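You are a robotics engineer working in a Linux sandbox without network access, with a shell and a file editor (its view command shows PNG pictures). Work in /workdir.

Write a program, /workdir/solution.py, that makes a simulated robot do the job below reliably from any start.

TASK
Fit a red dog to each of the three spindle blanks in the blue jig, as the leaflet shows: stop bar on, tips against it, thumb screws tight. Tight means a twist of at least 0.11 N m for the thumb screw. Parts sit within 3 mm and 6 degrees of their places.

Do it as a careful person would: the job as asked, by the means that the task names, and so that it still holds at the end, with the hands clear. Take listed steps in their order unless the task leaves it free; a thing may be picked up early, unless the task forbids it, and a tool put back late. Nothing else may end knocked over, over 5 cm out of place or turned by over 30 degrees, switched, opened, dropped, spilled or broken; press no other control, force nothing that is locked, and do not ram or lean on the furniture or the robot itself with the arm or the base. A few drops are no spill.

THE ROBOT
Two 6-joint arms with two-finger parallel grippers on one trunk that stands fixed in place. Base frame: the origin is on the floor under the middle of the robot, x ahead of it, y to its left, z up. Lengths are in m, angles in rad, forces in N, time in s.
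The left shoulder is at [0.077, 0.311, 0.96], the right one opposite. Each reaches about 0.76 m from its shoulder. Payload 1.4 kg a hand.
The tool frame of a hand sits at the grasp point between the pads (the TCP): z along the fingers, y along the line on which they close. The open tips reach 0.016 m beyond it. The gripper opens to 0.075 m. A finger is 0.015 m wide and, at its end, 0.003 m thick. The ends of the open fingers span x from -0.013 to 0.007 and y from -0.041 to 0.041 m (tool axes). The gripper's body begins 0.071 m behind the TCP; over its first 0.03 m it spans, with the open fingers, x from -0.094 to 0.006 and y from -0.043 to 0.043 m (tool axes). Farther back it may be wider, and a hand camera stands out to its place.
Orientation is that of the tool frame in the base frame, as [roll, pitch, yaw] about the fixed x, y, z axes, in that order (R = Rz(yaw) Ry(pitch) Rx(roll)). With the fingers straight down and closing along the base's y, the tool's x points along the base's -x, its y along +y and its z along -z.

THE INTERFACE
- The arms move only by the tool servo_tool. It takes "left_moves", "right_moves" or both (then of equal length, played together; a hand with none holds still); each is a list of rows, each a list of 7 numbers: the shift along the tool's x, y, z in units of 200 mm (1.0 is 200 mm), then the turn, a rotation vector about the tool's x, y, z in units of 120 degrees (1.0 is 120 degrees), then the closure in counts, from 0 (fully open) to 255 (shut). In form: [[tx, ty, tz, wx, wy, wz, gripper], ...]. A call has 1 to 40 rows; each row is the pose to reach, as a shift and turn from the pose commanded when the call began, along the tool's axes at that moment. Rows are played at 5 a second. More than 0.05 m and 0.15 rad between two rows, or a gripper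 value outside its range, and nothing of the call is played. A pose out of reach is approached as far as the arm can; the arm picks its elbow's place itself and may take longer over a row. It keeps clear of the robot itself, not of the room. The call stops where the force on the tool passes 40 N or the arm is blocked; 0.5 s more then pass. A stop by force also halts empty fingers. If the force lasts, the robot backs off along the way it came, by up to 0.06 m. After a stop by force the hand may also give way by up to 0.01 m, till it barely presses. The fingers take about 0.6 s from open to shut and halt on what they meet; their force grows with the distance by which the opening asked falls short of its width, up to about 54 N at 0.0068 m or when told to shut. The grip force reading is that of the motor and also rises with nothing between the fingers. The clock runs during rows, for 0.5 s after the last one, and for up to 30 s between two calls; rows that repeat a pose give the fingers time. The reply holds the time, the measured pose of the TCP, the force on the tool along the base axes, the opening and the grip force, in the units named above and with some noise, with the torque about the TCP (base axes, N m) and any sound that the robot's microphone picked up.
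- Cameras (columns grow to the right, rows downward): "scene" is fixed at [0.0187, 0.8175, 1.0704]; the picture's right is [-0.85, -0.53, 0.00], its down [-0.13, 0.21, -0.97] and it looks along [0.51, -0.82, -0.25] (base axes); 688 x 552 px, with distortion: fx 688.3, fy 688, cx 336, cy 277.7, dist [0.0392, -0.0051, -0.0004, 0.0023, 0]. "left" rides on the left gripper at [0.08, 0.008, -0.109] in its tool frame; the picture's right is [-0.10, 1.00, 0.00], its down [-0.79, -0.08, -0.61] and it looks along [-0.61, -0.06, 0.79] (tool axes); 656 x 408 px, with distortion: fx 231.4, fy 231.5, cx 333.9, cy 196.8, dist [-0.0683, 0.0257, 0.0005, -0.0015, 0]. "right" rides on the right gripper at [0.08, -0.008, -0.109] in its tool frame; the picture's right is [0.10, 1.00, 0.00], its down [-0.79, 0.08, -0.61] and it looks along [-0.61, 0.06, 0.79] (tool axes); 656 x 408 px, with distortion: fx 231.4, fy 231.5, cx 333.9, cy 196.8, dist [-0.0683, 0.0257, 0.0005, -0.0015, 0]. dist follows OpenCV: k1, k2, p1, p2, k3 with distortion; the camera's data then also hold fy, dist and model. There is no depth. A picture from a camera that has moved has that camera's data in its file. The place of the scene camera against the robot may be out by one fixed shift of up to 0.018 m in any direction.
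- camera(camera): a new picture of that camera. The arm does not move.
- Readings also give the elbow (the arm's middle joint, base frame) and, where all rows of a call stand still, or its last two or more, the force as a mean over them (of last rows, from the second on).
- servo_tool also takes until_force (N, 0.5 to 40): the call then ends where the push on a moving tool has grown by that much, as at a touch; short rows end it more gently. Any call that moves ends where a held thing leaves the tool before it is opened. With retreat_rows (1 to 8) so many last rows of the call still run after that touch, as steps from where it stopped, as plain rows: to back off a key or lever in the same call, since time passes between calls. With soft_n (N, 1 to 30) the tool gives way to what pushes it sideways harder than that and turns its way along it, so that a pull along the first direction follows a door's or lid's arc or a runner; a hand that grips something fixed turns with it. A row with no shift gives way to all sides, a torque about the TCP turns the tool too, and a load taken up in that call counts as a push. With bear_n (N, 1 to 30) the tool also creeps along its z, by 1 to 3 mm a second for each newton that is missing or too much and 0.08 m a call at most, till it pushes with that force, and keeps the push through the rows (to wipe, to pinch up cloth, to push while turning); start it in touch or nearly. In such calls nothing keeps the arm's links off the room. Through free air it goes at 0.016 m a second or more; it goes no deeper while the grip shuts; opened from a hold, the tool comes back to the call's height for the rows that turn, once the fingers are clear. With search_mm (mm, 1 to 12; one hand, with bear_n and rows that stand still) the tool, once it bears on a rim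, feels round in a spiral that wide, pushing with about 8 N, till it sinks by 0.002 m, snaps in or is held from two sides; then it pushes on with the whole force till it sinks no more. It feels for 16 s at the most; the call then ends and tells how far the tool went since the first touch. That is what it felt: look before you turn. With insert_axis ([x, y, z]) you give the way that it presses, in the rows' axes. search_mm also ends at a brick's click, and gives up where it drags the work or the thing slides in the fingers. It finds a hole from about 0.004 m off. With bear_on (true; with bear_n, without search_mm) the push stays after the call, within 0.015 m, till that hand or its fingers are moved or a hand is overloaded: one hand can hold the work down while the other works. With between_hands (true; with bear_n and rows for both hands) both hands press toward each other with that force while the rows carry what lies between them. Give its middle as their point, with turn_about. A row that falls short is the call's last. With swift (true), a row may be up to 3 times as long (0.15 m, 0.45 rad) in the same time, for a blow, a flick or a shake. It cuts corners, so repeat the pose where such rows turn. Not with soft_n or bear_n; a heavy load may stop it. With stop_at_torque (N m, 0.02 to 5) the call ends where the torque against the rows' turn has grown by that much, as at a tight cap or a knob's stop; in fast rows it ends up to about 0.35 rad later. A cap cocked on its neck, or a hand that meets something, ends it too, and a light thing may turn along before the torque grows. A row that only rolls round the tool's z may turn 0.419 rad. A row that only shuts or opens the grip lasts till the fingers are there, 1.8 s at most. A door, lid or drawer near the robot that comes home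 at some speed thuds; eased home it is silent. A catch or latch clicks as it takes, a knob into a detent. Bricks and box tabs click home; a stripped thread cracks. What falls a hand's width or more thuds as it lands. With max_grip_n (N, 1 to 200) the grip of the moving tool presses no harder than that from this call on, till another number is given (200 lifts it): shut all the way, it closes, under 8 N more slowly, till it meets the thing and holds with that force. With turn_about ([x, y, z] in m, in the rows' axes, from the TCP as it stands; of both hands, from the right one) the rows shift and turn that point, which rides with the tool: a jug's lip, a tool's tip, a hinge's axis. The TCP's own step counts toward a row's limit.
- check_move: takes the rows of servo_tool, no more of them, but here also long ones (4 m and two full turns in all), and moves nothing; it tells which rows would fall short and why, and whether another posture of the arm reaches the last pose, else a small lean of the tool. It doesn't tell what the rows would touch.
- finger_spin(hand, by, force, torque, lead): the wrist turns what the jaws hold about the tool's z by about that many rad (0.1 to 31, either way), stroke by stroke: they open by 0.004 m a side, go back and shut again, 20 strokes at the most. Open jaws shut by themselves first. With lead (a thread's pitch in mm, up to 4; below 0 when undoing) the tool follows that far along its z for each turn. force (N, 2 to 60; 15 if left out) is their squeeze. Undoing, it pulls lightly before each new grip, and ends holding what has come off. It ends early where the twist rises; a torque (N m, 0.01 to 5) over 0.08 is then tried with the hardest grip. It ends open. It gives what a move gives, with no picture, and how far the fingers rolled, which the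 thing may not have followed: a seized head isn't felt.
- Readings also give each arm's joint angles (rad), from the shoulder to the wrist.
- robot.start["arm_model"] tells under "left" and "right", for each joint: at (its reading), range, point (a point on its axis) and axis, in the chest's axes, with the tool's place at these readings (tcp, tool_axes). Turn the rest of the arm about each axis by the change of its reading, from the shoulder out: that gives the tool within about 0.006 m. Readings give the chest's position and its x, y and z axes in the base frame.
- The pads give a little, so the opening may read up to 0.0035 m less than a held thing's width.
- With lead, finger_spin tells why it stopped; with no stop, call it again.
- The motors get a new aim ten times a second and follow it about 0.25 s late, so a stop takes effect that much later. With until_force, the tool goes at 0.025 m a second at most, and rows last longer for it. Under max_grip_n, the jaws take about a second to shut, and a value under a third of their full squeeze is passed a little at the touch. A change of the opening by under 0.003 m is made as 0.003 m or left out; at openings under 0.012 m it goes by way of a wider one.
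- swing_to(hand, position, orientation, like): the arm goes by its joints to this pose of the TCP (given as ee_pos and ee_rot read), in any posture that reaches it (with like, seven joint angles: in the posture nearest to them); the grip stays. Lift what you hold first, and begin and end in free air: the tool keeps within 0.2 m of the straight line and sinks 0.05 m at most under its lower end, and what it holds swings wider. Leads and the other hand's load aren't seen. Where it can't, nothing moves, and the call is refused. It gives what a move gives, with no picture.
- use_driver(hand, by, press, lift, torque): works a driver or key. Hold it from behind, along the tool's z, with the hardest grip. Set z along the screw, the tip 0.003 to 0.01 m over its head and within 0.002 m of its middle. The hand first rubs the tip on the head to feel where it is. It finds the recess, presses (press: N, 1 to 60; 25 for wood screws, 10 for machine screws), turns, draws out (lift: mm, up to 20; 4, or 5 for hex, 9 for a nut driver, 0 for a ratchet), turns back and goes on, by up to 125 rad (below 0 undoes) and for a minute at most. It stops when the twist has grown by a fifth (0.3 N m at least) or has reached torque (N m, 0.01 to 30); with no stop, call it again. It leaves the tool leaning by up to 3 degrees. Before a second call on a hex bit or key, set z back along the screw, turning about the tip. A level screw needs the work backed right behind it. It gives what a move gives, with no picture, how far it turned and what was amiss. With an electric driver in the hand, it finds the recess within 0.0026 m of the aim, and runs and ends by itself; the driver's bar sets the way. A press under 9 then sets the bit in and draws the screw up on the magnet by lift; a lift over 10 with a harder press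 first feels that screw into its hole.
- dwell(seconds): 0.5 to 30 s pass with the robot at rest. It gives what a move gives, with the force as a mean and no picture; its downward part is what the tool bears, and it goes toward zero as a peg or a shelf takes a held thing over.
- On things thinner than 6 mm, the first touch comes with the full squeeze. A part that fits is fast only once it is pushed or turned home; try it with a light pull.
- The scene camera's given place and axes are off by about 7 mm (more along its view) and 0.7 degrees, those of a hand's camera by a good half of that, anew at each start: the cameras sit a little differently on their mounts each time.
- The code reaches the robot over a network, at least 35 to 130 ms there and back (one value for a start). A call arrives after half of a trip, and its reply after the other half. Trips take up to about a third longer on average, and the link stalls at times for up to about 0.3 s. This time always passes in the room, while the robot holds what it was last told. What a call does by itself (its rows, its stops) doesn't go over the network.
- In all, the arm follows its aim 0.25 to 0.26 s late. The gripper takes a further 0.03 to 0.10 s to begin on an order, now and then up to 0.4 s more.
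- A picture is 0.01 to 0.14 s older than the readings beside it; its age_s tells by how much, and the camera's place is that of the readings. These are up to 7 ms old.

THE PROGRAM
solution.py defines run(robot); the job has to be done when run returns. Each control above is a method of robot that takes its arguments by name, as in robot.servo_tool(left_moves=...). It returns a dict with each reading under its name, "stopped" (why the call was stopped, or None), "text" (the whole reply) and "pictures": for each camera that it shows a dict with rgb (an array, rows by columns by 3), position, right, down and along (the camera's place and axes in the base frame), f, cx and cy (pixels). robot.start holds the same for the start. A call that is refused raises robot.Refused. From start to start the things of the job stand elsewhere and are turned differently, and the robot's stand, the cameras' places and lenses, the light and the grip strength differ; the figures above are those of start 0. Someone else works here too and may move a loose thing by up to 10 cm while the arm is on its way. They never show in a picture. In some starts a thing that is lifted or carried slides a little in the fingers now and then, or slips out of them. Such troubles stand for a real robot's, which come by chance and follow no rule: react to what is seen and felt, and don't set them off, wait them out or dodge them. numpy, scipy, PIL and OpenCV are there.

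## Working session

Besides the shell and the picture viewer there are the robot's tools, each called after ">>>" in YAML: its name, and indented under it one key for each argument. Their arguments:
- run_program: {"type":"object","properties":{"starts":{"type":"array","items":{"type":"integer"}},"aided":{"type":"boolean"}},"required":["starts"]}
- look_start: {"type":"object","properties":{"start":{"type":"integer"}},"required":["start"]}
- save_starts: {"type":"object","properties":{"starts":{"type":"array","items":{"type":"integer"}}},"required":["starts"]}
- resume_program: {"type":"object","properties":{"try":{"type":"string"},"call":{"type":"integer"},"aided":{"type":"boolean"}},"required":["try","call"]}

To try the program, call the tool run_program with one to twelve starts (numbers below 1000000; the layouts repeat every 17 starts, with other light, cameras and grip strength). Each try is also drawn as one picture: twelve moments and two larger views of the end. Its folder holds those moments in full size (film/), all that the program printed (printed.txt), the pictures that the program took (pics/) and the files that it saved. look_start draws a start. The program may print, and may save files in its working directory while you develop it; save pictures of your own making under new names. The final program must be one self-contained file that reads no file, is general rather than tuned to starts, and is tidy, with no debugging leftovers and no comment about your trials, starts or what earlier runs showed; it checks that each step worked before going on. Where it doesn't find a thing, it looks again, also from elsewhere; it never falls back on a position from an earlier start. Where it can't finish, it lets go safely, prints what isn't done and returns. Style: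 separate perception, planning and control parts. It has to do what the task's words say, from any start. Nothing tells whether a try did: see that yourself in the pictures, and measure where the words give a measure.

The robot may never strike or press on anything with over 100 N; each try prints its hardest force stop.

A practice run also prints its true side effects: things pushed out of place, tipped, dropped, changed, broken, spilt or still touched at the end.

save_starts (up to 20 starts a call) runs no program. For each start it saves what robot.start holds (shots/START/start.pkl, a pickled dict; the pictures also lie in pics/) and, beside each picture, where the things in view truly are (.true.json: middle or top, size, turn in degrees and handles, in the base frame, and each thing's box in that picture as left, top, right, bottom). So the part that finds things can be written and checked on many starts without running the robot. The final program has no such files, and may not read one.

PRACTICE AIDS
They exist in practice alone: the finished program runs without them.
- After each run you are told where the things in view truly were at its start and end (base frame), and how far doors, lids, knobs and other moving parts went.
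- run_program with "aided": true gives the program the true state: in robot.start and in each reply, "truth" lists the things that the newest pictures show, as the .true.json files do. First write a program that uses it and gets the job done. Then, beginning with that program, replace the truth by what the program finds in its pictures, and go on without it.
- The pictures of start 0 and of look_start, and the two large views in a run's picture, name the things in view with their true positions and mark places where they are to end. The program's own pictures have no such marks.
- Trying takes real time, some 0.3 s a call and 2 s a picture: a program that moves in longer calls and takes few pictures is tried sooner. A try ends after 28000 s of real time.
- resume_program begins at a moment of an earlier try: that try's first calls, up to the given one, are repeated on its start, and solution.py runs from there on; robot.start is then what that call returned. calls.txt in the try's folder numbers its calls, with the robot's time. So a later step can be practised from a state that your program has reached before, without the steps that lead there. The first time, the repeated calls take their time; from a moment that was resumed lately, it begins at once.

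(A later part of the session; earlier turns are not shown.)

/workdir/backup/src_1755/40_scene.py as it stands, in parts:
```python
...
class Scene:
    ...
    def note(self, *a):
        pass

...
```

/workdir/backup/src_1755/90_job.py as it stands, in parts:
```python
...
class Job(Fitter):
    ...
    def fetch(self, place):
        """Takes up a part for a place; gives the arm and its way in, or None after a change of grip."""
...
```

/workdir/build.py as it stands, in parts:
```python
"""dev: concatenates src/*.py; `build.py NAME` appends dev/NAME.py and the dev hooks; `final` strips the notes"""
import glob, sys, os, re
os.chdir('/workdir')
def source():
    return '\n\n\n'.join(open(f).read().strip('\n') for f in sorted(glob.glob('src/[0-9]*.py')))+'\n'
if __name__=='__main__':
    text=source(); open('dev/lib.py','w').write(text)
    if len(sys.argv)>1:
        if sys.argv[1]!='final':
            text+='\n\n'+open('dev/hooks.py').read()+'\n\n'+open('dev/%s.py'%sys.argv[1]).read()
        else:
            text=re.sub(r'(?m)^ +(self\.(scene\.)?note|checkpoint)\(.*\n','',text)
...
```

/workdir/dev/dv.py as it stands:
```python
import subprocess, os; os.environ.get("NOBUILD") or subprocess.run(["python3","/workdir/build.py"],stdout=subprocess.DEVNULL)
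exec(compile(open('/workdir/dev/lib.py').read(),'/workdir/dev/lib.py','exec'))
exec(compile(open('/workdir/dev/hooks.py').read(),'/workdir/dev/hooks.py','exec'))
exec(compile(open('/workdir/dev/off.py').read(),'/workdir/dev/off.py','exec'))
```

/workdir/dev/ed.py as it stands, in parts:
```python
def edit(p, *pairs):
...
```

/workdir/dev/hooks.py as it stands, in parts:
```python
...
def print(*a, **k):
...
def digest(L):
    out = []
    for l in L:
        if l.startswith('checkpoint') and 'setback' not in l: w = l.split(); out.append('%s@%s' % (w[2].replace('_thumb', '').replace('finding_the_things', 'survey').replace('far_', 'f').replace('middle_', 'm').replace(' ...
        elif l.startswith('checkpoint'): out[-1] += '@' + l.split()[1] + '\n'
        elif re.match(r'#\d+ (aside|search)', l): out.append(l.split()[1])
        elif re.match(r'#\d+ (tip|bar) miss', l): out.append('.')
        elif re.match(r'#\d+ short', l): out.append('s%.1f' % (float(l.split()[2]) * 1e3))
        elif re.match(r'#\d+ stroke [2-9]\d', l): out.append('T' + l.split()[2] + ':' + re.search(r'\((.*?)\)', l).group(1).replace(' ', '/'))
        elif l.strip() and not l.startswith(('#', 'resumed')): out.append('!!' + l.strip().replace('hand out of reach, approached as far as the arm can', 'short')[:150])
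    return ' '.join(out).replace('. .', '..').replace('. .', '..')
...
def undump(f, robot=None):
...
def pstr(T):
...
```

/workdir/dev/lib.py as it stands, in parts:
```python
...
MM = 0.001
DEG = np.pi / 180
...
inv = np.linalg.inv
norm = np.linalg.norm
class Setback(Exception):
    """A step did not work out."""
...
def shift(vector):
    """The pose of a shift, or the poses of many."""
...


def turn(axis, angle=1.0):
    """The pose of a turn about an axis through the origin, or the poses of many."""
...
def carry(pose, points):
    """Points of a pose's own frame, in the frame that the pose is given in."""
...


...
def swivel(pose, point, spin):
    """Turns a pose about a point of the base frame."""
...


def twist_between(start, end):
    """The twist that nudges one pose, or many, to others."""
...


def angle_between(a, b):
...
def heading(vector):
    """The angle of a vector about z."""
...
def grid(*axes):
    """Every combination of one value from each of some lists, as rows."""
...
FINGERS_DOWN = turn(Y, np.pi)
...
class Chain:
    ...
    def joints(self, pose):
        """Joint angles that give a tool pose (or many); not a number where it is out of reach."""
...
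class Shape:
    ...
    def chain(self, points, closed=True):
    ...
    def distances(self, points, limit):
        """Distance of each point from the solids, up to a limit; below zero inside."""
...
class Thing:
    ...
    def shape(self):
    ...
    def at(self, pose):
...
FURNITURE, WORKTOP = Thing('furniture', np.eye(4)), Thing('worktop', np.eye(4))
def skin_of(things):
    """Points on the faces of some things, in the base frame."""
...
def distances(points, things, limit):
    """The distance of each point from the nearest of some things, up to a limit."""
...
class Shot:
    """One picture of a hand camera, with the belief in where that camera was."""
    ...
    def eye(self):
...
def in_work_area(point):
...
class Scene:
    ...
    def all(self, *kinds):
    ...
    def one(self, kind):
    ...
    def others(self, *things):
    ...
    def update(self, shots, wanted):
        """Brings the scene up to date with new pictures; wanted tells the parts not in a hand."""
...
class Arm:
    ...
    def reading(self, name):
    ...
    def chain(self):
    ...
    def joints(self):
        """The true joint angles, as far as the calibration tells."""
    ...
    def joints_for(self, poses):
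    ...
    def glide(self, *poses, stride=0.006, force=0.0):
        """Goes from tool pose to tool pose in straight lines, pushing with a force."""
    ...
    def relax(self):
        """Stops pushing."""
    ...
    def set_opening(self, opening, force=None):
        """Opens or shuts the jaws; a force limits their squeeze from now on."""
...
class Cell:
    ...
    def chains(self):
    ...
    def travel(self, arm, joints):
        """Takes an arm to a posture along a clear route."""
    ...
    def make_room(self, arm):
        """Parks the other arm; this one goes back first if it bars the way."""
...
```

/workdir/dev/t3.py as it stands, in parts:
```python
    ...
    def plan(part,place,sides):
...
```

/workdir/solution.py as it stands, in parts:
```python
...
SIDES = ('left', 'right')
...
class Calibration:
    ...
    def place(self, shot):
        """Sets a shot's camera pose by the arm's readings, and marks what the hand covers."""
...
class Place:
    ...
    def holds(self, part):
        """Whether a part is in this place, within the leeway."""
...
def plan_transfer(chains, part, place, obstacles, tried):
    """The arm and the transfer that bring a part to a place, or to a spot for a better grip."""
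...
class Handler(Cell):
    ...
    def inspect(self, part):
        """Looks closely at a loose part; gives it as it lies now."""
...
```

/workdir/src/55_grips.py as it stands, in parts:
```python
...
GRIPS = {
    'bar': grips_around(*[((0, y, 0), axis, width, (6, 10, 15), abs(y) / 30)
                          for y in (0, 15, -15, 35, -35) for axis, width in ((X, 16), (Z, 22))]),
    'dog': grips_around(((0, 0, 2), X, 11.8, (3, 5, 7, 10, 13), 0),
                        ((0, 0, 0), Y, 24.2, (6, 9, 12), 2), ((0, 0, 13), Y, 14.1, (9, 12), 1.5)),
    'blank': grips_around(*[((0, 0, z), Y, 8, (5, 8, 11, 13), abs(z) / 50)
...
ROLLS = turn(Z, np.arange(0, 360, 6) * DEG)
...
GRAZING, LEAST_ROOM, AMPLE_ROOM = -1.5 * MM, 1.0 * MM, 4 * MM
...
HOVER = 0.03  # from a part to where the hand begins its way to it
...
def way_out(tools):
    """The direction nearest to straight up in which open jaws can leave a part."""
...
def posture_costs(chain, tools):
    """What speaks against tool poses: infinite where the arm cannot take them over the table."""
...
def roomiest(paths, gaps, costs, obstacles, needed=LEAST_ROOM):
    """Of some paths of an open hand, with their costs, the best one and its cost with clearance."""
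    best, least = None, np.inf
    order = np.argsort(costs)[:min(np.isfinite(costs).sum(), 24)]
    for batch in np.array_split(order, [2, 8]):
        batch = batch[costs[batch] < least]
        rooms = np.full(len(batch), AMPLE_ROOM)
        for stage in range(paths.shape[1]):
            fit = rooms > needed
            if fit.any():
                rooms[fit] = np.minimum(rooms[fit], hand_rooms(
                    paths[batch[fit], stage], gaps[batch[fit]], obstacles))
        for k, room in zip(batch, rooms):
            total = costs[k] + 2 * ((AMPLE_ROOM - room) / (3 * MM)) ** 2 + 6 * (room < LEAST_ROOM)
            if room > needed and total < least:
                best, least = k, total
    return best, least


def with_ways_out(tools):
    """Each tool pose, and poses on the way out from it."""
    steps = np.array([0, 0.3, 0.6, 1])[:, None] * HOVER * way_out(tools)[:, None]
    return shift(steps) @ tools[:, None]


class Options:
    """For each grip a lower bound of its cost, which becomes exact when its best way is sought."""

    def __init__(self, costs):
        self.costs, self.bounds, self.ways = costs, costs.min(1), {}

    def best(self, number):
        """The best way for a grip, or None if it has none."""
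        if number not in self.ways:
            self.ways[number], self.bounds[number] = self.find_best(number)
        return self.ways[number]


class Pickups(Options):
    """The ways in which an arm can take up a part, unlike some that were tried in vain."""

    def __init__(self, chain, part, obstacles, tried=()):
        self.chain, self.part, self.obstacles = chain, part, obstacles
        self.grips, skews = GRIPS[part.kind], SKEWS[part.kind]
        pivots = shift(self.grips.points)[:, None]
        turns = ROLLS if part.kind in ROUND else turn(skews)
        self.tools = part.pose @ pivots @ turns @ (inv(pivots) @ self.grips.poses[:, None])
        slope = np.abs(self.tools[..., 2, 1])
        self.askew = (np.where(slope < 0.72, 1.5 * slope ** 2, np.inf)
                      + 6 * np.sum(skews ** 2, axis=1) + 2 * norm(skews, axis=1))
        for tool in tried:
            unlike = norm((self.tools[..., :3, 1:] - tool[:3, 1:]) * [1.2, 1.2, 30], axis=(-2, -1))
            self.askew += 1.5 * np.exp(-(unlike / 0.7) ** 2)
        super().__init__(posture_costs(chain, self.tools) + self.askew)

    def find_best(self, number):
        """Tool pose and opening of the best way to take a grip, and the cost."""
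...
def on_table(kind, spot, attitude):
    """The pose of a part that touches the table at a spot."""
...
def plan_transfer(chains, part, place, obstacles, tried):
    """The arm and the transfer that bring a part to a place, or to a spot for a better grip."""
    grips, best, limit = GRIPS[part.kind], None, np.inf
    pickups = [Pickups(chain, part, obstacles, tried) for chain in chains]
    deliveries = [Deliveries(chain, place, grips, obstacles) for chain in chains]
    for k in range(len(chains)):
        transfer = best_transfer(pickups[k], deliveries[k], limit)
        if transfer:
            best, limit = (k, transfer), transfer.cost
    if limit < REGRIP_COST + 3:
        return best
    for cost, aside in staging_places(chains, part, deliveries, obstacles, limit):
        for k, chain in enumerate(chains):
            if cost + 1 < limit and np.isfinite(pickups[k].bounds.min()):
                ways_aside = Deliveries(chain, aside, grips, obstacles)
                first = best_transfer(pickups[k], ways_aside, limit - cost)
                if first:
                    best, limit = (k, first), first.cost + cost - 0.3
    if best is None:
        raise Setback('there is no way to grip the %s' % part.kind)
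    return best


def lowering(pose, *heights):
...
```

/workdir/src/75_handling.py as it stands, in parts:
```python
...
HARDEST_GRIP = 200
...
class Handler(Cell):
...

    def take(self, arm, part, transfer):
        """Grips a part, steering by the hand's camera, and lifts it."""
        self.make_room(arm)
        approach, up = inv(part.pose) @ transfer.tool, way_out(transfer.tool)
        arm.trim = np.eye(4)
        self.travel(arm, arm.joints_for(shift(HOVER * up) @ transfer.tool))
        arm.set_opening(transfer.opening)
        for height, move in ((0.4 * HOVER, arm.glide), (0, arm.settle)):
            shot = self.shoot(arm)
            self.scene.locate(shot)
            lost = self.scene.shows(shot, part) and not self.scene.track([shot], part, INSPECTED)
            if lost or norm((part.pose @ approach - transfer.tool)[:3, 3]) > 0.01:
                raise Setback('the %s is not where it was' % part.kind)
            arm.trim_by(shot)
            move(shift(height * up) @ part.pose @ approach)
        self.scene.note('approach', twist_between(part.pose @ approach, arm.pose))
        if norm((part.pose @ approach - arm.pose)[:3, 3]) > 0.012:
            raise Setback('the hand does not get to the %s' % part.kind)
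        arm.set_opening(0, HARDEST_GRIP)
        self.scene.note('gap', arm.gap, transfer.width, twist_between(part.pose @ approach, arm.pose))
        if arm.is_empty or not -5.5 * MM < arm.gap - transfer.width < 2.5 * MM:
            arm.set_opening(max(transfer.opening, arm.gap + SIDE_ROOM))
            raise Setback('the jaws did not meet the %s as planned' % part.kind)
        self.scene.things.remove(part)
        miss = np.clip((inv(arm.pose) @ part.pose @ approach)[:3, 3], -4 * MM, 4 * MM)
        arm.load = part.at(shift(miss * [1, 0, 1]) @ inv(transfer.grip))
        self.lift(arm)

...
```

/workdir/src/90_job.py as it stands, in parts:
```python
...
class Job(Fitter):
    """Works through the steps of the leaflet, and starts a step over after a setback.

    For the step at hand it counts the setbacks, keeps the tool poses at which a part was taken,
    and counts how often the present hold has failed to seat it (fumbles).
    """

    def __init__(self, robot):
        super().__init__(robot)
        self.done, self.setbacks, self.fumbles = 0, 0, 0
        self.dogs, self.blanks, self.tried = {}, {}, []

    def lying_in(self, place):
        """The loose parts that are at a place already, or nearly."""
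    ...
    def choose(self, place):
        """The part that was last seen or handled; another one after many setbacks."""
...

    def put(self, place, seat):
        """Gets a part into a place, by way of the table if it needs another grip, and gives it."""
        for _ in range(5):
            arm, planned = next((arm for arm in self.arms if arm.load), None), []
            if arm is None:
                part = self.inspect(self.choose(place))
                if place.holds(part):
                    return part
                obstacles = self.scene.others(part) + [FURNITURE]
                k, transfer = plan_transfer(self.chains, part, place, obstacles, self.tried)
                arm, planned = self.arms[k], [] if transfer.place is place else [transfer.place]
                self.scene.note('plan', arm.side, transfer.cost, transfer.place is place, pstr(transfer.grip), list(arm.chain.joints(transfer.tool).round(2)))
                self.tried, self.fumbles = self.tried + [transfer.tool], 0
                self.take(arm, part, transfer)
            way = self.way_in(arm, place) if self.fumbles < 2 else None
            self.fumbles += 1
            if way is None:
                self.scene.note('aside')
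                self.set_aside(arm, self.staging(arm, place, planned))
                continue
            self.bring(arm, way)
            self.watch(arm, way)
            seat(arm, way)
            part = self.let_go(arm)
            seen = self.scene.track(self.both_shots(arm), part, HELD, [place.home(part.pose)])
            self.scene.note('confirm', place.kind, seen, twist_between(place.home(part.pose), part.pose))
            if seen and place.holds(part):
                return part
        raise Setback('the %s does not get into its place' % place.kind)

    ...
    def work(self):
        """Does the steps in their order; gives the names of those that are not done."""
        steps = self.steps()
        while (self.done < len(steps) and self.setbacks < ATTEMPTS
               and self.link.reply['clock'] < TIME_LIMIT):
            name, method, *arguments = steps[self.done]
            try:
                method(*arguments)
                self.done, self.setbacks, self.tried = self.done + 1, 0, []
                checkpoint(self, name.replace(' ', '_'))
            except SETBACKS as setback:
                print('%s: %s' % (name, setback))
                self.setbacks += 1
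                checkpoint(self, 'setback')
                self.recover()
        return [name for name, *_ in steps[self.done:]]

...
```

```bash
cd /workdir && cat dev/ed.py && cat > /tmp/e1.py <<'E'
exec(open('/workdir/dev/ed.py').read())
edit('src/55_grips.py',
('''    """The arm and the transfer that bring a part to a place, or to a spot for a better grip."""
    grips, best, limit = GRIPS[part.kind], None, np.inf
''','''    """The arm and the transfer that bring a part to a place, or to a spot for a better grip."""
    grips, best, limit = GRIPS[part.kind], (None, None), np.inf
'''),
('''    if best is None:
        raise Setback('there is no way to grip the %s' % part.kind)
    return best

''','''    return best


FINGERTIP = np.array([2, 0, 15]) * MM
RAKE_STROKE, RAKE_COST = 0.06, 8.0


def rake_strokes(chain, part, obstacles):
    """Fingertip places behind a part or on its edge, the ways to drag it, and the costs."""
    skin, things = skin_of([part]), [thing for thing in obstacles if thing is not FURNITURE]
    for ahead in ROLLS[::5, :3, 0]:
        rooms = [distances(skin + share * RAKE_STROKE * ahead + 2 * MM * Z, things, 0.03).min()
                 for share in (0.25, 0.5, 0.75, 1)]
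        end = part.middle + RAKE_STROKE * ahead
        if min(rooms) > GRAZING and in_work_area(end):
            cost = (40 * max(abs(norm((end - chain.base[:3, 3])[:2]) - 0.4) - 0.1, 0)
                    + 60 * (0.03 - rooms[-1]))
            section = skin[np.abs((skin - part.middle) @ np.cross(Z, ahead)) < 4 * MM]
            edge = part.middle + ((section - part.middle) @ ahead).min() * ahead
            edge[2] = section[:, 2].max()
            for doubt, (beyond, below) in enumerate(((14, 10), (7, 5), (0, 0), (-7, 0))):
                yield edge - (beyond * ahead + below * Z) * MM, ahead, cost + doubt


def plan_rake(chain, part, obstacles):
    """The first and the last tool pose in which shut fingertips drag a part, and the cost."""
    bearing, tilt, roll = grid((-30, 0, 30), np.arange(0, 66, 8), np.arange(0, 360, 30)).T * DEG
    hands = (turn(Z, heading(part.middle - chain.base[:3, 3]) + bearing) @ turn(Y, -tilt)
             @ turn(Z, roll) @ FINGERS_DOWN @ shift(-FINGERTIP))
    best, least = None, np.inf
    for tip, ahead, cost in sorted(rake_strokes(chain, part, obstacles), key=lambda way: way[2]):
        if cost < least:
            steps = [0 * Z, HOVER * Z, RAKE_STROKE / 2 * ahead, RAKE_STROKE * ahead]
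            paths = shift(tip + steps) @ hands[:, None]
            costs = cost + posture_costs(chain, paths).max(1)
            k, total = roomiest(paths, np.zeros(len(paths)), costs, obstacles)
            if total < least:
                best, least = paths[k, [0, -1]], total
    return best, least

'''))
edit('src/75_handling.py',
('''    def take(self, arm, part, transfer):
        """Grips a part, steering by the hand's camera, and lifts it."""
        self.make_room(arm)
        approach, up = inv(part.pose) @ transfer.tool, way_out(transfer.tool)
        arm.trim = np.eye(4)
        self.travel(arm, arm.joints_for(shift(HOVER * up) @ transfer.tool))
        arm.set_opening(transfer.opening)
''','''    def approach(self, arm, part, tool, opening, up):
        """Comes down to a tool pose at a part, steering by the camera; gives the pose aimed at."""
        self.make_room(arm)
        approach = inv(part.pose) @ tool
        arm.trim = np.eye(4)
        self.travel(arm, arm.joints_for(shift(HOVER * up) @ tool))
        arm.set_opening(opening)
'''),
("norm((part.pose @ approach - transfer.tool)[:3, 3]) > 0.01","norm((part.pose @ approach - tool)[:3, 3]) > 0.01"),
('''        if norm((part.pose @ approach - arm.pose)[:3, 3]) > 0.012:
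            raise Setback('the hand does not get to the %s' % part.kind)
        arm.set_opening(0, HARDEST_GRIP)
        self.scene.note('gap', arm.gap, transfer.width, twist_between(part.pose @ approach, arm.pose))
''','''        return part.pose @ approach

    def rake(self, arm, part, start, end):
        """Drags a part with the fingertips from where it cannot be gripped well."""
        stroke = shift((end - start)[:3, 3])
        start = self.approach(arm, part, start, 0, Z)
        arm.glide(stroke @ start, stride=0.004, force=-2 * Z)
        self.scene.note('raked', twist_between(stroke @ start, arm.pose), arm.reading('force'))
        arm.relax()
        part.pose = stroke @ part.pose
        arm.glide(shift(HOVER * Z) @ arm.pose)

    def take(self, arm, part, transfer):
        """Grips a part and lifts it."""
        tool = self.approach(arm, part, transfer.tool, transfer.opening, way_out(transfer.tool))
        if norm((tool - arm.pose)[:3, 3]) > 0.012:
            raise Setback('the hand does not get to the %s' % part.kind)
        arm.set_opening(0, HARDEST_GRIP)
        self.scene.note('gap', arm.gap, transfer.width, twist_between(tool, arm.pose))
'''),
("miss = np.clip((inv(arm.pose) @ part.pose @ approach)[:3, 3]","miss = np.clip((inv(arm.pose) @ tool)[:3, 3]"))
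E
python3 /tmp/e1.py; cat > /tmp/r2.py <<'E'
exec(open('/workdir/dev/dv.py').read())
import glob,time
f=sorted(glob.glob('runs/035_start24/ck_*finding*.pkl'))[0]
Shot.__setstate__=lambda s,d: s.__dict__.update(d)
job=undump(f); sc=job.scene; bar=sc.one('bar'); print(pstr(bar.pose))
obst=sc.others(bar)+[FURNITURE]
for att,nm in ((np.eye(4),'stand'),(turn(Y,90*DEG),'flat')):
  for yaw in (0,45,90):
    for x in (.68,.70,.74,.76,.78,.80,.82):
        p=bar.at(on_table('bar',(x,.31),turn(Z,yaw*DEG)@att)); t0=time.time()
        path,c=plan_rake(job.chains[0],p,obst)
        if path is None: print(nm,yaw,x,'--'); continue
        tip=carry(path[0],FINGERTIP)
        print(nm,yaw,x,'cost %.1f'%c,'tip',((tip-p.middle)*1e3).round(),'stroke',((path[1]-path[0])[:3,3]*1e3).round(),'tilt %.0f'%np.degrees(angle_between(path[0][:3,2],-Z)),'toolx',path[0][:3,0],job.chains[0].joints(path[0]),'%.1fs'%(time.time()-t0),flush=True)
E
python3 /tmp/r2.py
```

```text
def edit(p, *pairs):
    p = '/workdir/' + p
    s=open(p).read()
    for a,b in pairs:
        assert s.count(a)==1, (p,a,s.count(a))
        s=s.replace(a,b)
    open(p,'w').write(s)
[700.7 283.3 751.9] rpy [   0.     2.3 -179.8]
stand 0 0.68 cost 4.5 tip [ 18. -31.   1.] stroke [-30.  52.   0.] tilt 40 toolx [ 0.12 -0.94 -0.32] [0.07 1.17 1.07 0.31 1.95 1.54] 0.0s
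stand 0 0.7 cost 4.7 tip [ 18. -31.   1.] stroke [-30.  52.   0.] tilt 40 toolx [ 0.02 -1.   -0.  ] [-0.04  1.22  1.06  0.19  1.55  1.55] 0.0s
stand 0 0.74 cost 5.3 tip [22.  0.  1.] stroke [-60.   0.   0.] tilt 56 toolx [ 0.01 -1.   -0.  ] [-0.1   1.35  1.02 -0.19  1.5   1.52] 0.0s
stand 0 0.76 cost 6.7 tip [22.  0.  1.] stroke [-60.   0.   0.] tilt 56 toolx [ 0.01 -1.   -0.  ] [-0.09  1.46  0.79 -0.06  1.51  1.52] 0.0s
stand 0 0.78 cost 9.4 tip [15.  0.  6.] stroke [-60.   0.   0.] tilt 64 toolx [ 0.01 -1.   -0.  ] [-0.09  1.51  0.8  -0.26  1.5   1.53] 0.1s
stand 0 0.8 cost 12.3 tip [ 1.  0. 11.] stroke [-60.   0.   0.] tilt 64 toolx [ 0.01 -1.   -0.  ] [-0.09  1.53  0.72 -0.21  1.5   1.53] 0.1s
stand 0 0.82 --
stand 45 0.68 cost 5.2 tip [ 29. -49.   1.] stroke [-30.  52.   0.] tilt 40 toolx [-0.02  1.    0.  ] [ 0.16  1.22  1.07  0.19  1.68 -1.43] 0.0s
stand 45 0.7 cost 5.5 tip [ 29. -49.   1.] stroke [-30.  52.   0.] tilt 48 toolx [ 0.13  0.92 -0.37] [ 0.03  1.23  1.06  0.09  1.22 -1.38] 0.0s
stand 45 0.74 cost 6.4 tip [ 29. -49.   1.] stroke [-30.  52.   0.] tilt 56 toolx [ 0.01 -1.   -0.  ] [-0.01  1.37  0.98 -0.17  1.58  1.57] 0.0s
stand 45 0.76 cost 7.0 tip [20. 12.  1.] stroke [-52. -30.   0.] tilt 56 toolx [ 0.01 -1.   -0.  ] [-0.12  1.45  0.8  -0.07  1.49  1.51] 0.0s
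stand 45 0.78 cost 9.7 tip [14.  8.  6.] stroke [-52. -30.   0.] tilt 64 toolx [ 0.01 -1.   -0.  ] [-0.11  1.5   0.8  -0.26  1.49  1.53] 0.1s
stand 45 0.8 cost 12.7 tip [ 2.  1. 11.] stroke [-52. -30.   0.] tilt 64 toolx [ 0.01 -1.   -0.  ] [-0.1   1.54  0.71 -0.2   1.5   1.53] 0.1s
stand 45 0.82 --
stand 90 0.68 cost 6.3 tip [-13. -22.   1.] stroke [30. 52.  0.] tilt 40 toolx [ 0.12 -0.94 -0.32] [0.06 1.05 1.34 0.17 1.94 1.53] 0.0s
stand 90 0.7 cost 6.5 tip [  0. -22.   1.] stroke [ 0. 60.  0.] tilt 40 toolx [ 0.12 -0.94 -0.32] [0.05 1.18 1.06 0.31 1.94 1.52] 0.0s
stand 90 0.74 cost 6.4 tip [ 13. -22.   1.] stroke [-30.  52.   0.] tilt 56 toolx [ 0.01 -1.   -0.  ] [-0.06  1.3   1.13 -0.25  1.54  1.54] 0.0s
stand 90 0.76 cost 7.4 tip [ 13. -22.   1.] stroke [-30.  52.   0.] tilt 56 toolx [ 0.01 -1.   -0.  ] [-0.06  1.39  0.93 -0.14  1.54  1.54] 0.0s
stand 90 0.78 cost 10.0 tip [ 0. 22.  1.] stroke [  0. -60.   0.] tilt 56 toolx [ 0.01 -1.   -0.  ] [-0.13  1.46  0.78 -0.05  1.47  1.5 ] 0.1s
stand 90 0.8 cost 13.0 tip [-84.   0.   1.] stroke [60.  0.  0.] tilt 56 toolx [ 0.01 -1.   -0.  ] [-0.11  1.18  1.4  -0.39  1.5   1.52] 0.1s
stand 90 0.82 --
flat 0 0.68 cost 5.7 tip [ 18. -31.   3.] stroke [-30.  52.   0.] tilt 40 toolx [ 0.12 -0.94 -0.32] [0.07 1.17 1.08 0.31 1.95 1.54] 0.0s
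flat 0 0.7 cost 5.7 tip [ 18. -31.   3.] stroke [-30.  52.   0.] tilt 40 toolx [-0.02  1.    0.  ] [ 0.13  1.25  1.    0.22  1.66 -1.46] 0.0s
flat 0 0.74 cost 6.5 tip [18.  0.  3.] stroke [-60.   0.   0.] tilt 48 toolx [ 0.01 -1.   -0.  ] [-0.1   1.37  0.86  0.1   1.51  1.51] 0.0s
flat 0 0.76 cost 8.1 tip [11.  0.  8.] stroke [-60.   0.   0.] tilt 56 toolx [ 0.01 -1.   -0.  ] [-0.1   1.38  0.93 -0.13  1.5   1.52] 0.0s
flat 0 0.78 cost 10.5 tip [4. 0. 8.] stroke [-60.   0.   0.] tilt 56 toolx [ 0.51 -0.86 -0.  ] [0.05 1.45 0.78 0.05 2.05 1.93] 0.1s
flat 0 0.8 cost 14.6 tip [ 0. 70.  8.] stroke [  0. -60.   0.] tilt 64 toolx [-0.01  1.    0.  ] [-0.06  1.54  0.73 -0.22  1.53 -1.59] 0.1s
flat 0 0.82 --
flat 45 0.68 cost 6.4 tip [  0. -25.   3.] stroke [ 0. 60.  0.] tilt 32 toolx [-0.02  1.    0.  ] [ 0.12  1.16  1.1   0.35  1.64 -1.46] 0.1s
flat 45 0.7 cost 6.6 tip [ 31. -54.   3.] stroke [-30.  52.   0.] tilt 48 toolx [ 0.02 -1.   -0.  ] [-0.    1.23  1.16 -0.07  1.58  1.58] 0.0s
flat 45 0.74 cost 7.4 tip [10. 17.  3.] stroke [-30. -52.   0.] tilt 48 toolx [-0.01  1.    0.  ] [ 0.04  1.32  0.96  0.04  1.61 -1.54] 0.1s
flat 45 0.76 cost 8.4 tip [11.  6.  8.] stroke [-52. -30.   0.] tilt 56 toolx [-0.01  1.    0.  ] [ 0.06  1.38  0.94 -0.13  1.63 -1.53] 0.0s
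flat 45 0.78 cost 10.8 tip [11.  6.  8.] stroke [-52. -30.   0.] tilt 64 toolx [ 0.26 -0.86 -0.45] [ 0.05  1.49  0.74 -0.1   2.09  1.33] 0.1s
flat 45 0.8 cost 14.8 tip [  0. -18.   8.] stroke [ 0. 60.  0.] tilt 64 toolx [-0.01  1.    0.  ] [ 0.1   1.55  0.7  -0.21  1.67 -1.52] 0.1s
flat 45 0.82 --
flat 90 0.68 cost 7.4 tip [-11. -19.   3.] stroke [30. 52.  0.] tilt 40 toolx [ 0.12 -0.94 -0.32] [0.05 1.05 1.33 0.17 1.94 1.52] 0.1s
flat 90 0.7 cost 7.5 tip [  0. -18.   3.] stroke [ 0. 60.  0.] tilt 40 toolx [ 0.12 -0.94 -0.32] [0.05 1.18 1.07 0.3  1.93 1.52] 0.0s
flat 90 0.74 cost 7.5 tip [ 11. -19.   3.] stroke [-30.  52.   0.] tilt 48 toolx [ 0.01 -1.   -0.  ] [-0.06  1.32  0.96  0.04  1.54  1.54] 0.0s
flat 90 0.76 cost 9.2 tip [  7. -13.   8.] stroke [-30.  52.   0.] tilt 56 toolx [ 0.01 -1.   -0.  ] [-0.07  1.36  0.99 -0.16  1.52  1.54] 0.1s
flat 90 0.78 cost 10.9 tip [ 7. 13.  8.] stroke [-30. -52.   0.] tilt 56 toolx [ 0.51 -0.86 -0.  ] [0.03 1.47 0.74 0.06 2.03 1.91] 0.1s
flat 90 0.8 cost 14.7 tip [ 0. 11.  8.] stroke [  0. -60.   0.] tilt 64 toolx [ 0.01 -1.   -0.  ] [-0.11  1.55  0.7  -0.21  1.48  1.52] 0.1s
flat 90 0.82 --
```

```bash
cd /workdir && cat > /tmp/e2.py <<'E'
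exec(open('/workdir/dev/ed.py').read())
s=open('/workdir/src/55_grips.py').read()
a=s.index('FINGERTIP = np.array'); b=s.index('def plan_rake')
edit('src/55_grips.py',(s[a:b],'''FINGERTIP = np.array([2, 0, 15]) * MM
RAKE_STROKE, RAKE_COST = 0.06, 7.0


def dragged(part, spot, stroke):
    """A part as it lies after a spot of it was dragged over the table."""
    lever = (spot - part.middle) * [1, 1, 0]
    spin = np.cross(lever, stroke) / (lever @ lever + (part.shape.size / 2) ** 2)
    return part.at(shift(stroke) @ swivel(part.pose, spot, spin))


def awkwardness(chain, part, things):
    """How far out or hemmed in a part lies; infinite if it is inside a thing or off the table."""
    skin = skin_of([part])
    room = distances(skin + 2 * MM * Z, things, 0.03).min()
    if room < GRAZING or not in_work_area(part.middle):
        return np.inf
    reach = norm((skin - chain.base[:3, 3])[:, :2], axis=1).min()
    return 40 * max(abs(reach - 0.4) - 0.1, 0) + 40 * (0.03 - room)


def rake_strokes(chain, part, obstacles):
    """Fingertip places behind a part or on its edge, the strokes from there, and the costs."""
    skin, things = skin_of([part]), [thing for thing in obstacles if thing is not FURNITURE]
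    at_present = awkwardness(chain, part, things)
    spots = part.middle + np.outer((0, -0.6, 0.6), part.shape.size * part.lengthwise)
    for spot, ahead in itertools.product(spots, ROLLS[::5, :3, 0]):
        section = skin[np.abs((skin - spot) @ np.cross(Z, ahead)) < 4 * MM]
        edge = np.r_[(spot + ((section - spot) @ ahead).min() * ahead)[:2], section[:, 2].max()]
        stages = [awkwardness(chain, dragged(part, edge, share * RAKE_STROKE * ahead), things)
                  for share in (0.25, 0.5, 0.75, 1)]
        if np.isfinite(stages).all() and stages[-1] < at_present:
            cost = 2 * max(3 + stages[-1] - at_present, 0) + 30 * norm(edge - spot)
            for doubt, (beyond, below) in enumerate(((14, 10), (7, 5), (0, 0), (-7, 0))):
                yield edge - (beyond * ahead + below * Z) * MM, RAKE_STROKE * ahead, cost + doubt


'''),
('''    for tip, ahead, cost in sorted(rake_strokes(chain, part, obstacles), key=lambda way: way[2]):
        if cost < least:
            steps = [0 * Z, HOVER * Z, RAKE_STROKE / 2 * ahead, RAKE_STROKE * ahead]
            paths = shift(tip + steps) @ hands[:, None]
''','''    for tip, stroke, cost in sorted(rake_strokes(chain, part, obstacles), key=lambda way: way[2]):
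        if cost < least:
            paths = shift([tip, tip + HOVER * Z, tip + stroke / 2, tip + stroke]) @ hands[:, None]
'''))
E
python3 /tmp/e2.py; python3 /tmp/r2.py | cut -c1-100
```

```text
[700.7 283.3 751.9] rpy [   0.     2.3 -179.8]
stand 0 0.68 cost 3.9 tip [22. 30.  1.] stroke [-52.  30.   0.] tilt 40 toolx [ 0.12 -0.94 -0.32] [-
stand 0 0.7 cost 2.5 tip [22. 30.  1.] stroke [-52.  30.   0.] tilt 40 toolx [-0.02  1.    0.  ] [ 0
stand 0 0.74 cost 1.3 tip [22. 43.  1.] stroke [-60.   0.   0.] tilt 56 toolx [ 0.01 -1.   -0.  ] [-
stand 0 0.76 cost 1.7 tip [ 22. -43.   1.] stroke [-60.   0.   0.] tilt 56 toolx [ 0.01 -1.   -0.  ]
stand 0 0.78 cost 3.7 tip [  8. -43.  11.] stroke [-60.   0.   0.] tilt 56 toolx [0.49 0.87 0.  ] [-
stand 0 0.8 cost 5.5 tip [  1. -43.  11.] stroke [-60.   0.   0.] tilt 64 toolx [ 0.01 -1.   -0.  ] 
stand 0 0.82 --
stand 45 0.68 cost 6.2 tip [ 29. -49.   1.] stroke [-30.  52.   0.] tilt 40 toolx [-0.02  1.    0.  
stand 45 0.7 cost 6.3 tip [ 51. -67.   1.] stroke [-30.  52.   0.] tilt 48 toolx [ 0.02 -1.   -0.  ]
stand 45 0.74 cost 3.5 tip [-2. 30.  1.] stroke [-60.   0.   0.] tilt 48 toolx [-0.01  1.    0.  ] [
stand 45 0.76 cost 2.3 tip [-2. 30.  1.] stroke [-60.   0.   0.] tilt 56 toolx [ 0.01 -1.   -0.  ] [
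stand 45 0.78 cost 2.8 tip [-2. 30.  1.] stroke [-60.   0.   0.] tilt 56 toolx [ 0.01 -1.   -0.  ] [
stand 45 0.8 cost 3.8 tip [-10.  42.   1.] stroke [-52. -30.   0.] tilt 56 toolx [-0.01  1.    0.  ]
stand 45 0.82 cost 6.2 tip [-16.  30.  11.] stroke [-60.   0.   0.] tilt 64 toolx [-0.01  1.    0.  
stand 90 0.68 cost 0.6 tip [-13. -22.   1.] stroke [30. 52.  0.] tilt 40 toolx [ 0.12 -0.94 -0.32] [
stand 90 0.7 cost 5.8 tip [-30. -22.   1.] stroke [-30.  52.   0.] tilt 32 toolx [ 0.05  0.96 -0.26]
stand 90 0.74 cost 4.6 tip [ 13. -22.   1.] stroke [-30.  52.   0.] tilt 56 toolx [ 0.01 -1.   -0.  
stand 90 0.76 cost 3.9 tip [-12. -18.   1.] stroke [-52.  30.   0.] tilt 48 toolx [ 0.01 -1.   -0.  
stand 90 0.78 cost 4.3 tip [-12. -18.   1.] stroke [-52.  30.   0.] tilt 56 toolx [ 0.01 -1.   -0.  
stand 90 0.8 cost 5.0 tip [-12. -18.   1.] stroke [-52.  30.   0.] tilt 56 toolx [ 0.01 -1.   -0.  ]
stand 90 0.82 cost 6.6 tip [-30.  22.   1.] stroke [-30. -52.   0.] tilt 56 toolx [ 0.51 -0.86 -0.  
flat 0 0.68 cost 5.5 tip [18. 12.  3.] stroke [-30.  52.   0.] tilt 40 toolx [ 0.12 -0.94 -0.32] [-0
flat 0 0.7 cost 3.8 tip [19. 32.  3.] stroke [-52.  30.   0.] tilt 40 toolx [-0.02  1.    0.  ] [ 0.
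flat 0 0.74 cost 2.4 tip [ 18. -43.   3.] stroke [-60.   0.   0.] tilt 48 toolx [ 0.01 -1.   -0.  ] 
flat 0 0.76 cost 3.0 tip [ 11. -43.   8.] stroke [-60.   0.   0.] tilt 56 toolx [ 0.01 -1.   -0.  ] 
flat 0 0.78 cost 4.1 tip [ 11. -43.   8.] stroke [-60.   0.   0.] tilt 56 toolx [0.49 0.87 0.  ] [-0
flat 0 0.8 cost 6.7 tip [  4. -43.   8.] stroke [-60.   0.   0.] tilt 64 toolx [ 0.01 -1.   -0.  ] [
flat 0 0.82 --
flat 45 0.68 cost 7.4 tip [  0. -25.   3.] stroke [ 0. 60.  0.] tilt 32 toolx [-0.02  1.    0.  ] [ 
flat 45 0.7 cost 7.4 tip [ 48. -62.   3.] stroke [-30.  52.   0.] tilt 48 toolx [ 0.02 -1.   -0.  ] 
flat 45 0.74 cost 4.9 tip [-4. 30.  3.] stroke [-60.   0.   0.] tilt 48 toolx [-0.01  1.    0.  ] [ 
flat 45 0.76 cost 3.7 tip [-4. 30.  3.] stroke [-60.   0.   0.] tilt 48 toolx [-0.01  1.    0.  ] [ 
flat 45 0.78 cost 4.5 tip [-11.  30.   8.] stroke [-60.   0.   0.] tilt 56 toolx [-0.01  1.    0.  ]
flat 45 0.8 cost 5.5 tip [-11.  30.   8.] stroke [-60.   0.   0.] tilt 56 toolx [ 0.51 -0.86 -0.  ] 
flat 45 0.82 cost 7.6 tip [-20.  36.   8.] stroke [-52. -30.   0.] tilt 64 toolx [-0.01  1.    0.  ]
flat 90 0.68 cost 1.6 tip [-11. -19.   3.] stroke [30. 52.  0.] tilt 40 toolx [ 0.12 -0.94 -0.32] [0
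flat 90 0.7 cost 6.8 tip [-32. -19.   3.] stroke [-30.  52.   0.] tilt 32 toolx [ 0.05  0.96 -0.26] 
flat 90 0.74 cost 5.7 tip [ 11. -19.   3.] stroke [-30.  52.   0.] tilt 48 toolx [ 0.01 -1.   -0.  ]
flat 90 0.76 cost 5.3 tip [-12. -18.   3.] stroke [-52.  30.   0.] tilt 48 toolx [ 0.01 -1.   -0.  ]
flat 90 0.78 cost 6.2 tip [-12.  18.   3.] stroke [-52. -30.   0.] tilt 48 toolx [-0.01  1.    0.  ]
flat 90 0.8 cost 6.9 tip [-19.  14.   8.] stroke [-52. -30.   0.] tilt 56 toolx [-0.01  1.    0.  ] 
flat 90 0.82 cost 8.4 tip [-35.  13.   8.] stroke [-30. -52.   0.] tilt 56 toolx [-0.01  1.    0.  ]
```

```bash
cd /workdir && grep -h " plan " runs/035_*/notes.txt | awk '{print int($4)}' | sort -n | uniq -c; for f in runs/035_*/notes.txt; do grep -A3 " plan " $f | awk -v f=$f '/ plan /{p=($4>9)} p{print f, $0}' | cut -c1-190; done
```

```text
     73 0
     25 1
     23 2
      8 3
      4 4
      1 5
      1 6
```

```bash
cd /workdir && cat > /tmp/e3.py <<'E'
exec(open('/workdir/dev/ed.py').read())
edit('src/90_job.py',
('''    For the step at hand it counts the setbacks, keeps the tool poses at which a part was taken,
    and counts how often the present hold has failed to seat it (fumbles).
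''','''    For the step at hand it counts setbacks and rakes, keeps the tool poses at which a part was
    taken, and counts how often the present hold has failed to seat it (fumbles).
'''),
('''        self.done, self.setbacks, self.fumbles = 0, 0, 0
''','''        self.done, self.setbacks, self.rakes, self.fumbles = 0, 0, 0, 0
'''),
('''    def put(self, place, seat):
        """Gets a part into a place, by way of the table if it needs another grip, and gives it."""
        for _ in range(5):
            arm, planned = next((arm for arm in self.arms if arm.load), None), []
            if arm is None:
                part = self.inspect(self.choose(place))
                if place.holds(part):
                    return part
                obstacles = self.scene.others(part) + [FURNITURE]
                k, transfer = plan_transfer(self.chains, part, place, obstacles, self.tried)
                arm, planned = self.arms[k], [] if transfer.place is place else [transfer.place]
                self.scene.note('plan', arm.side, transfer.cost, transfer.place is place, pstr(transfer.grip), list(arm.chain.joints(transfer.tool).round(2)))
                self.tried, self.fumbles = self.tried + [transfer.tool], 0
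                self.take(arm, part, transfer)
            way =''','''    def fetch(self, part, place):
        """Takes a part up, or rakes it toward a better grip; gives any place planned on the way."""
        obstacles = self.scene.others(part) + [FURNITURE]
        k, transfer = plan_transfer(self.chains, part, place, obstacles, self.tried)
        saving = (transfer.cost if transfer else np.inf) - RAKE_COST - 2 * self.rakes
        if saving > 0:
            arm, path, cost = min(((arm, *plan_rake(arm.calibration.chain, part, obstacles))
                                   for arm in self.arms), key=lambda plan: plan[2])
            self.scene.note('rake', arm.side, saving, cost)
            if cost < saving:
                self.rakes += 1
                self.rake(arm, part, *path)
                return []
        if transfer is None:
            raise Setback('there is no way to grip the %s' % part.kind)
        self.scene.note('plan', SIDES[k], transfer.cost, transfer.place is place, pstr(transfer.grip), list(self.chains[k].joints(transfer.tool).round(2)))
        self.tried, self.fumbles = self.tried + [transfer.tool], 0
        self.take(self.arms[k], part, transfer)
        return [] if transfer.place is place else [transfer.place]

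    def put(self, place, seat):
        """Gets a part into a place, by way of the table if it needs another grip, and gives it."""
        for _ in range(5):
            planned = []
            if not any(arm.load for arm in self.arms):
                part = self.inspect(self.choose(place))
                if place.holds(part):
                    return part
                planned = self.fetch(part, place)
            arm = next((arm for arm in self.arms if arm.load), None)
            if arm is None:
                continue
            way ='''),
('''                self.done, self.setbacks, self.tried = self.done + 1, 0, []
''','''                self.done, self.setbacks, self.rakes, self.tried = self.done + 1, 0, 0, []
'''))
edit('dev/hooks.py',("(aside|search)","(aside|search|raked)"))
E
python3 /tmp/e3.py; python3 build.py x_all; python3 -m py_compile solution.py; python3 dev/names.py solution.py | head; cat /tmp/smoke.py | head -40
```

```text
3236 lines
unused local edge_maps du
unused local edge_maps dv
unused local align spread
unused local painted_points colours
unused local painted_points seen
unused local free_notches taken
unused local resample marks
unused local route first
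unused local route last
unused local viewpoints tool
exec(open('/workdir/dev/dv.py').read())
# kinematic mock: perfect perception, checks only that the control code runs
job=undump('runs/034_start6/ck_64_finding_the_things.pkl'); job.link=job.arms[0].link; job.fumbles=0; job.blanks={}
class R:
    Refused=KeyError
    def __init__(s): s.rep=dict(job.link.reply); s.aim={a.side:a.ideal.tool(a.aim) for a in job.arms}; s.turns=0
    def servo_tool(s,**k):
        for side in SIDES:
            if side+'_moves' in k:
                r=np.array(k[side+'_moves'][-1]); s.aim[side]=P=s.aim[side]@shift(r[:3]*.2)@turn(r[3:6]*120*DEG)
                a=job.arms[SIDES.index(side)]; q=a.ideal.joints(P)-a.senses*(JOINT_LAG-BACKLASH)*0
                s.rep[side+'_ee_pos']=P[:3,3]; s.rep[side+'_ee_rot']=Rotation.from_matrix(P[:3,:3]).as_euler('xyz')
                s.rep[side+'_finger_gap']=max(WIDE_OPEN*(1-r[6]/255),W[0]); s.rep[side+'_moment']=[0,0,0.02 if D[0]<13 else 0.004*k.get('max_grip_n',G[0])]; G[0]=k.get('max_grip_n',G[0])
        s.rep.update(stopped=None,text='',clock=s.rep['clock']+1); return dict(s.rep)
    def swing_to(s,**k): return dict(s.rep)
W=[0];D=[7];G=[8]
job.link.robot=R(); globals()['JOINT_LAG']=JOINT_LAG*1e-3; globals()['BACKLASH']=BACKLASH*0
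Cell.shoot=lambda s,a: types.SimpleNamespace(eye=(a.pose@a.calibration.mount)[:3,3],bystanders=[])
Scene.locate=lambda *a:None; Scene.shows=lambda *a:True; Scene.track=lambda *a:True; Arm.trim_by=lambda *a:None
Scene.register=Scene.update=lambda *a:None; Scene.recognise=lambda s,n,a,sh,e:Measure(e[0],.9,200)
Scene.gauge_along=lambda *a:0.0; Handler.check_hold=lambda *a:None
_take=Handler.take
def take(s,a,p,t): W[0]=t.width; D[0]=7; _take(s,a,p,t)
Handler.take=take
def gauge(s,*a): D[0]=min(D[0]+.8,13.3); return D[0]
Fitter.gauge=gauge
Fitter.feel_in=lambda s,a,e,*x: s.move_load(a,e)
_lg=Handler.let_go
def checkpoint(j,t): print('ck',t,flush=True)
Scene.note=lambda s,*a: print('   ',*[_fmt(x) for x in a]) if a[0] in('aside','plan') else None
job.done=1; globals()["JOINT_STIFFNESS"]=JOINT_STIFFNESS*1e4; ATTEMPTS=2
print(job.work()); job.stand_back()
```

```bash
cd /workdir && sed -i 's/job.fumbles=0;/job.fumbles=0; job.rakes=0;/' /tmp/smoke.py && cp /tmp/smoke.py dev/smoke.py && timeout 560 python3 /tmp/smoke.py 2>&1 | cut -c1-110 | tail -22; python3 build.py x_all
```

```text
    plan left 0.8727 True [-0.   4.3  7.5] rpy [-180.   42.   90.] (0.02 0.65 1.85 -0.07 1.71 0.15)
ck far_dog
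    plan left 0.4987 True [ 0.  -3.1  8.3] rpy [180.  30. -90.] (0.25 0.87 1.34 0.44 1.76 0.34)
ck middle_dog
    plan left 0.4238 True [ 0.  -1.7  8.8] rpy [180.  18. -90.] (0.11 0.97 1.1 0.77 1.66 0.25)
ck near_dog
    plan right 0.7246 True [ 4.7  0.  -8.2] rpy [180. -72. 180.] (0.24 0.74 1.67 0.63 1.28 -1.15)
ck far_blank
    plan right 0.3287 True [ 4.7  0.  -8.2] rpy [180. -72. 180.] (0.19 0.9 1.36 0.78 1.28 -1.2)
ck middle_blank
    plan right 0.2823 True [ 4.7  0.  -8.2] rpy [180. -72. 180.] (0.17 1 1.18 0.77 1.31 -1.23)
ck near_blank
ck far_tip
    plan left 3.615 True [-9.3  0.   6.2] rpy [180.  66. 180.] (-0.02 1.2 1.03 1.36 1.57 -0.25)
ck far_thumb_screw
ck middle_tip
    plan left 3.094 True [-9.3  0.   6.2] rpy [180.  66. 180.] (0.44 1.14 1.16 1.29 1.6 -0.32)
ck middle_thumb_screw
ck near_tip
    plan left 2.238 True [-6.   0.  11.7] rpy [180.  36. 180.] (0.08 0.54 2.16 -0.12 1.61 0.32)
ck near_thumb_screw
[]
3236 lines
```

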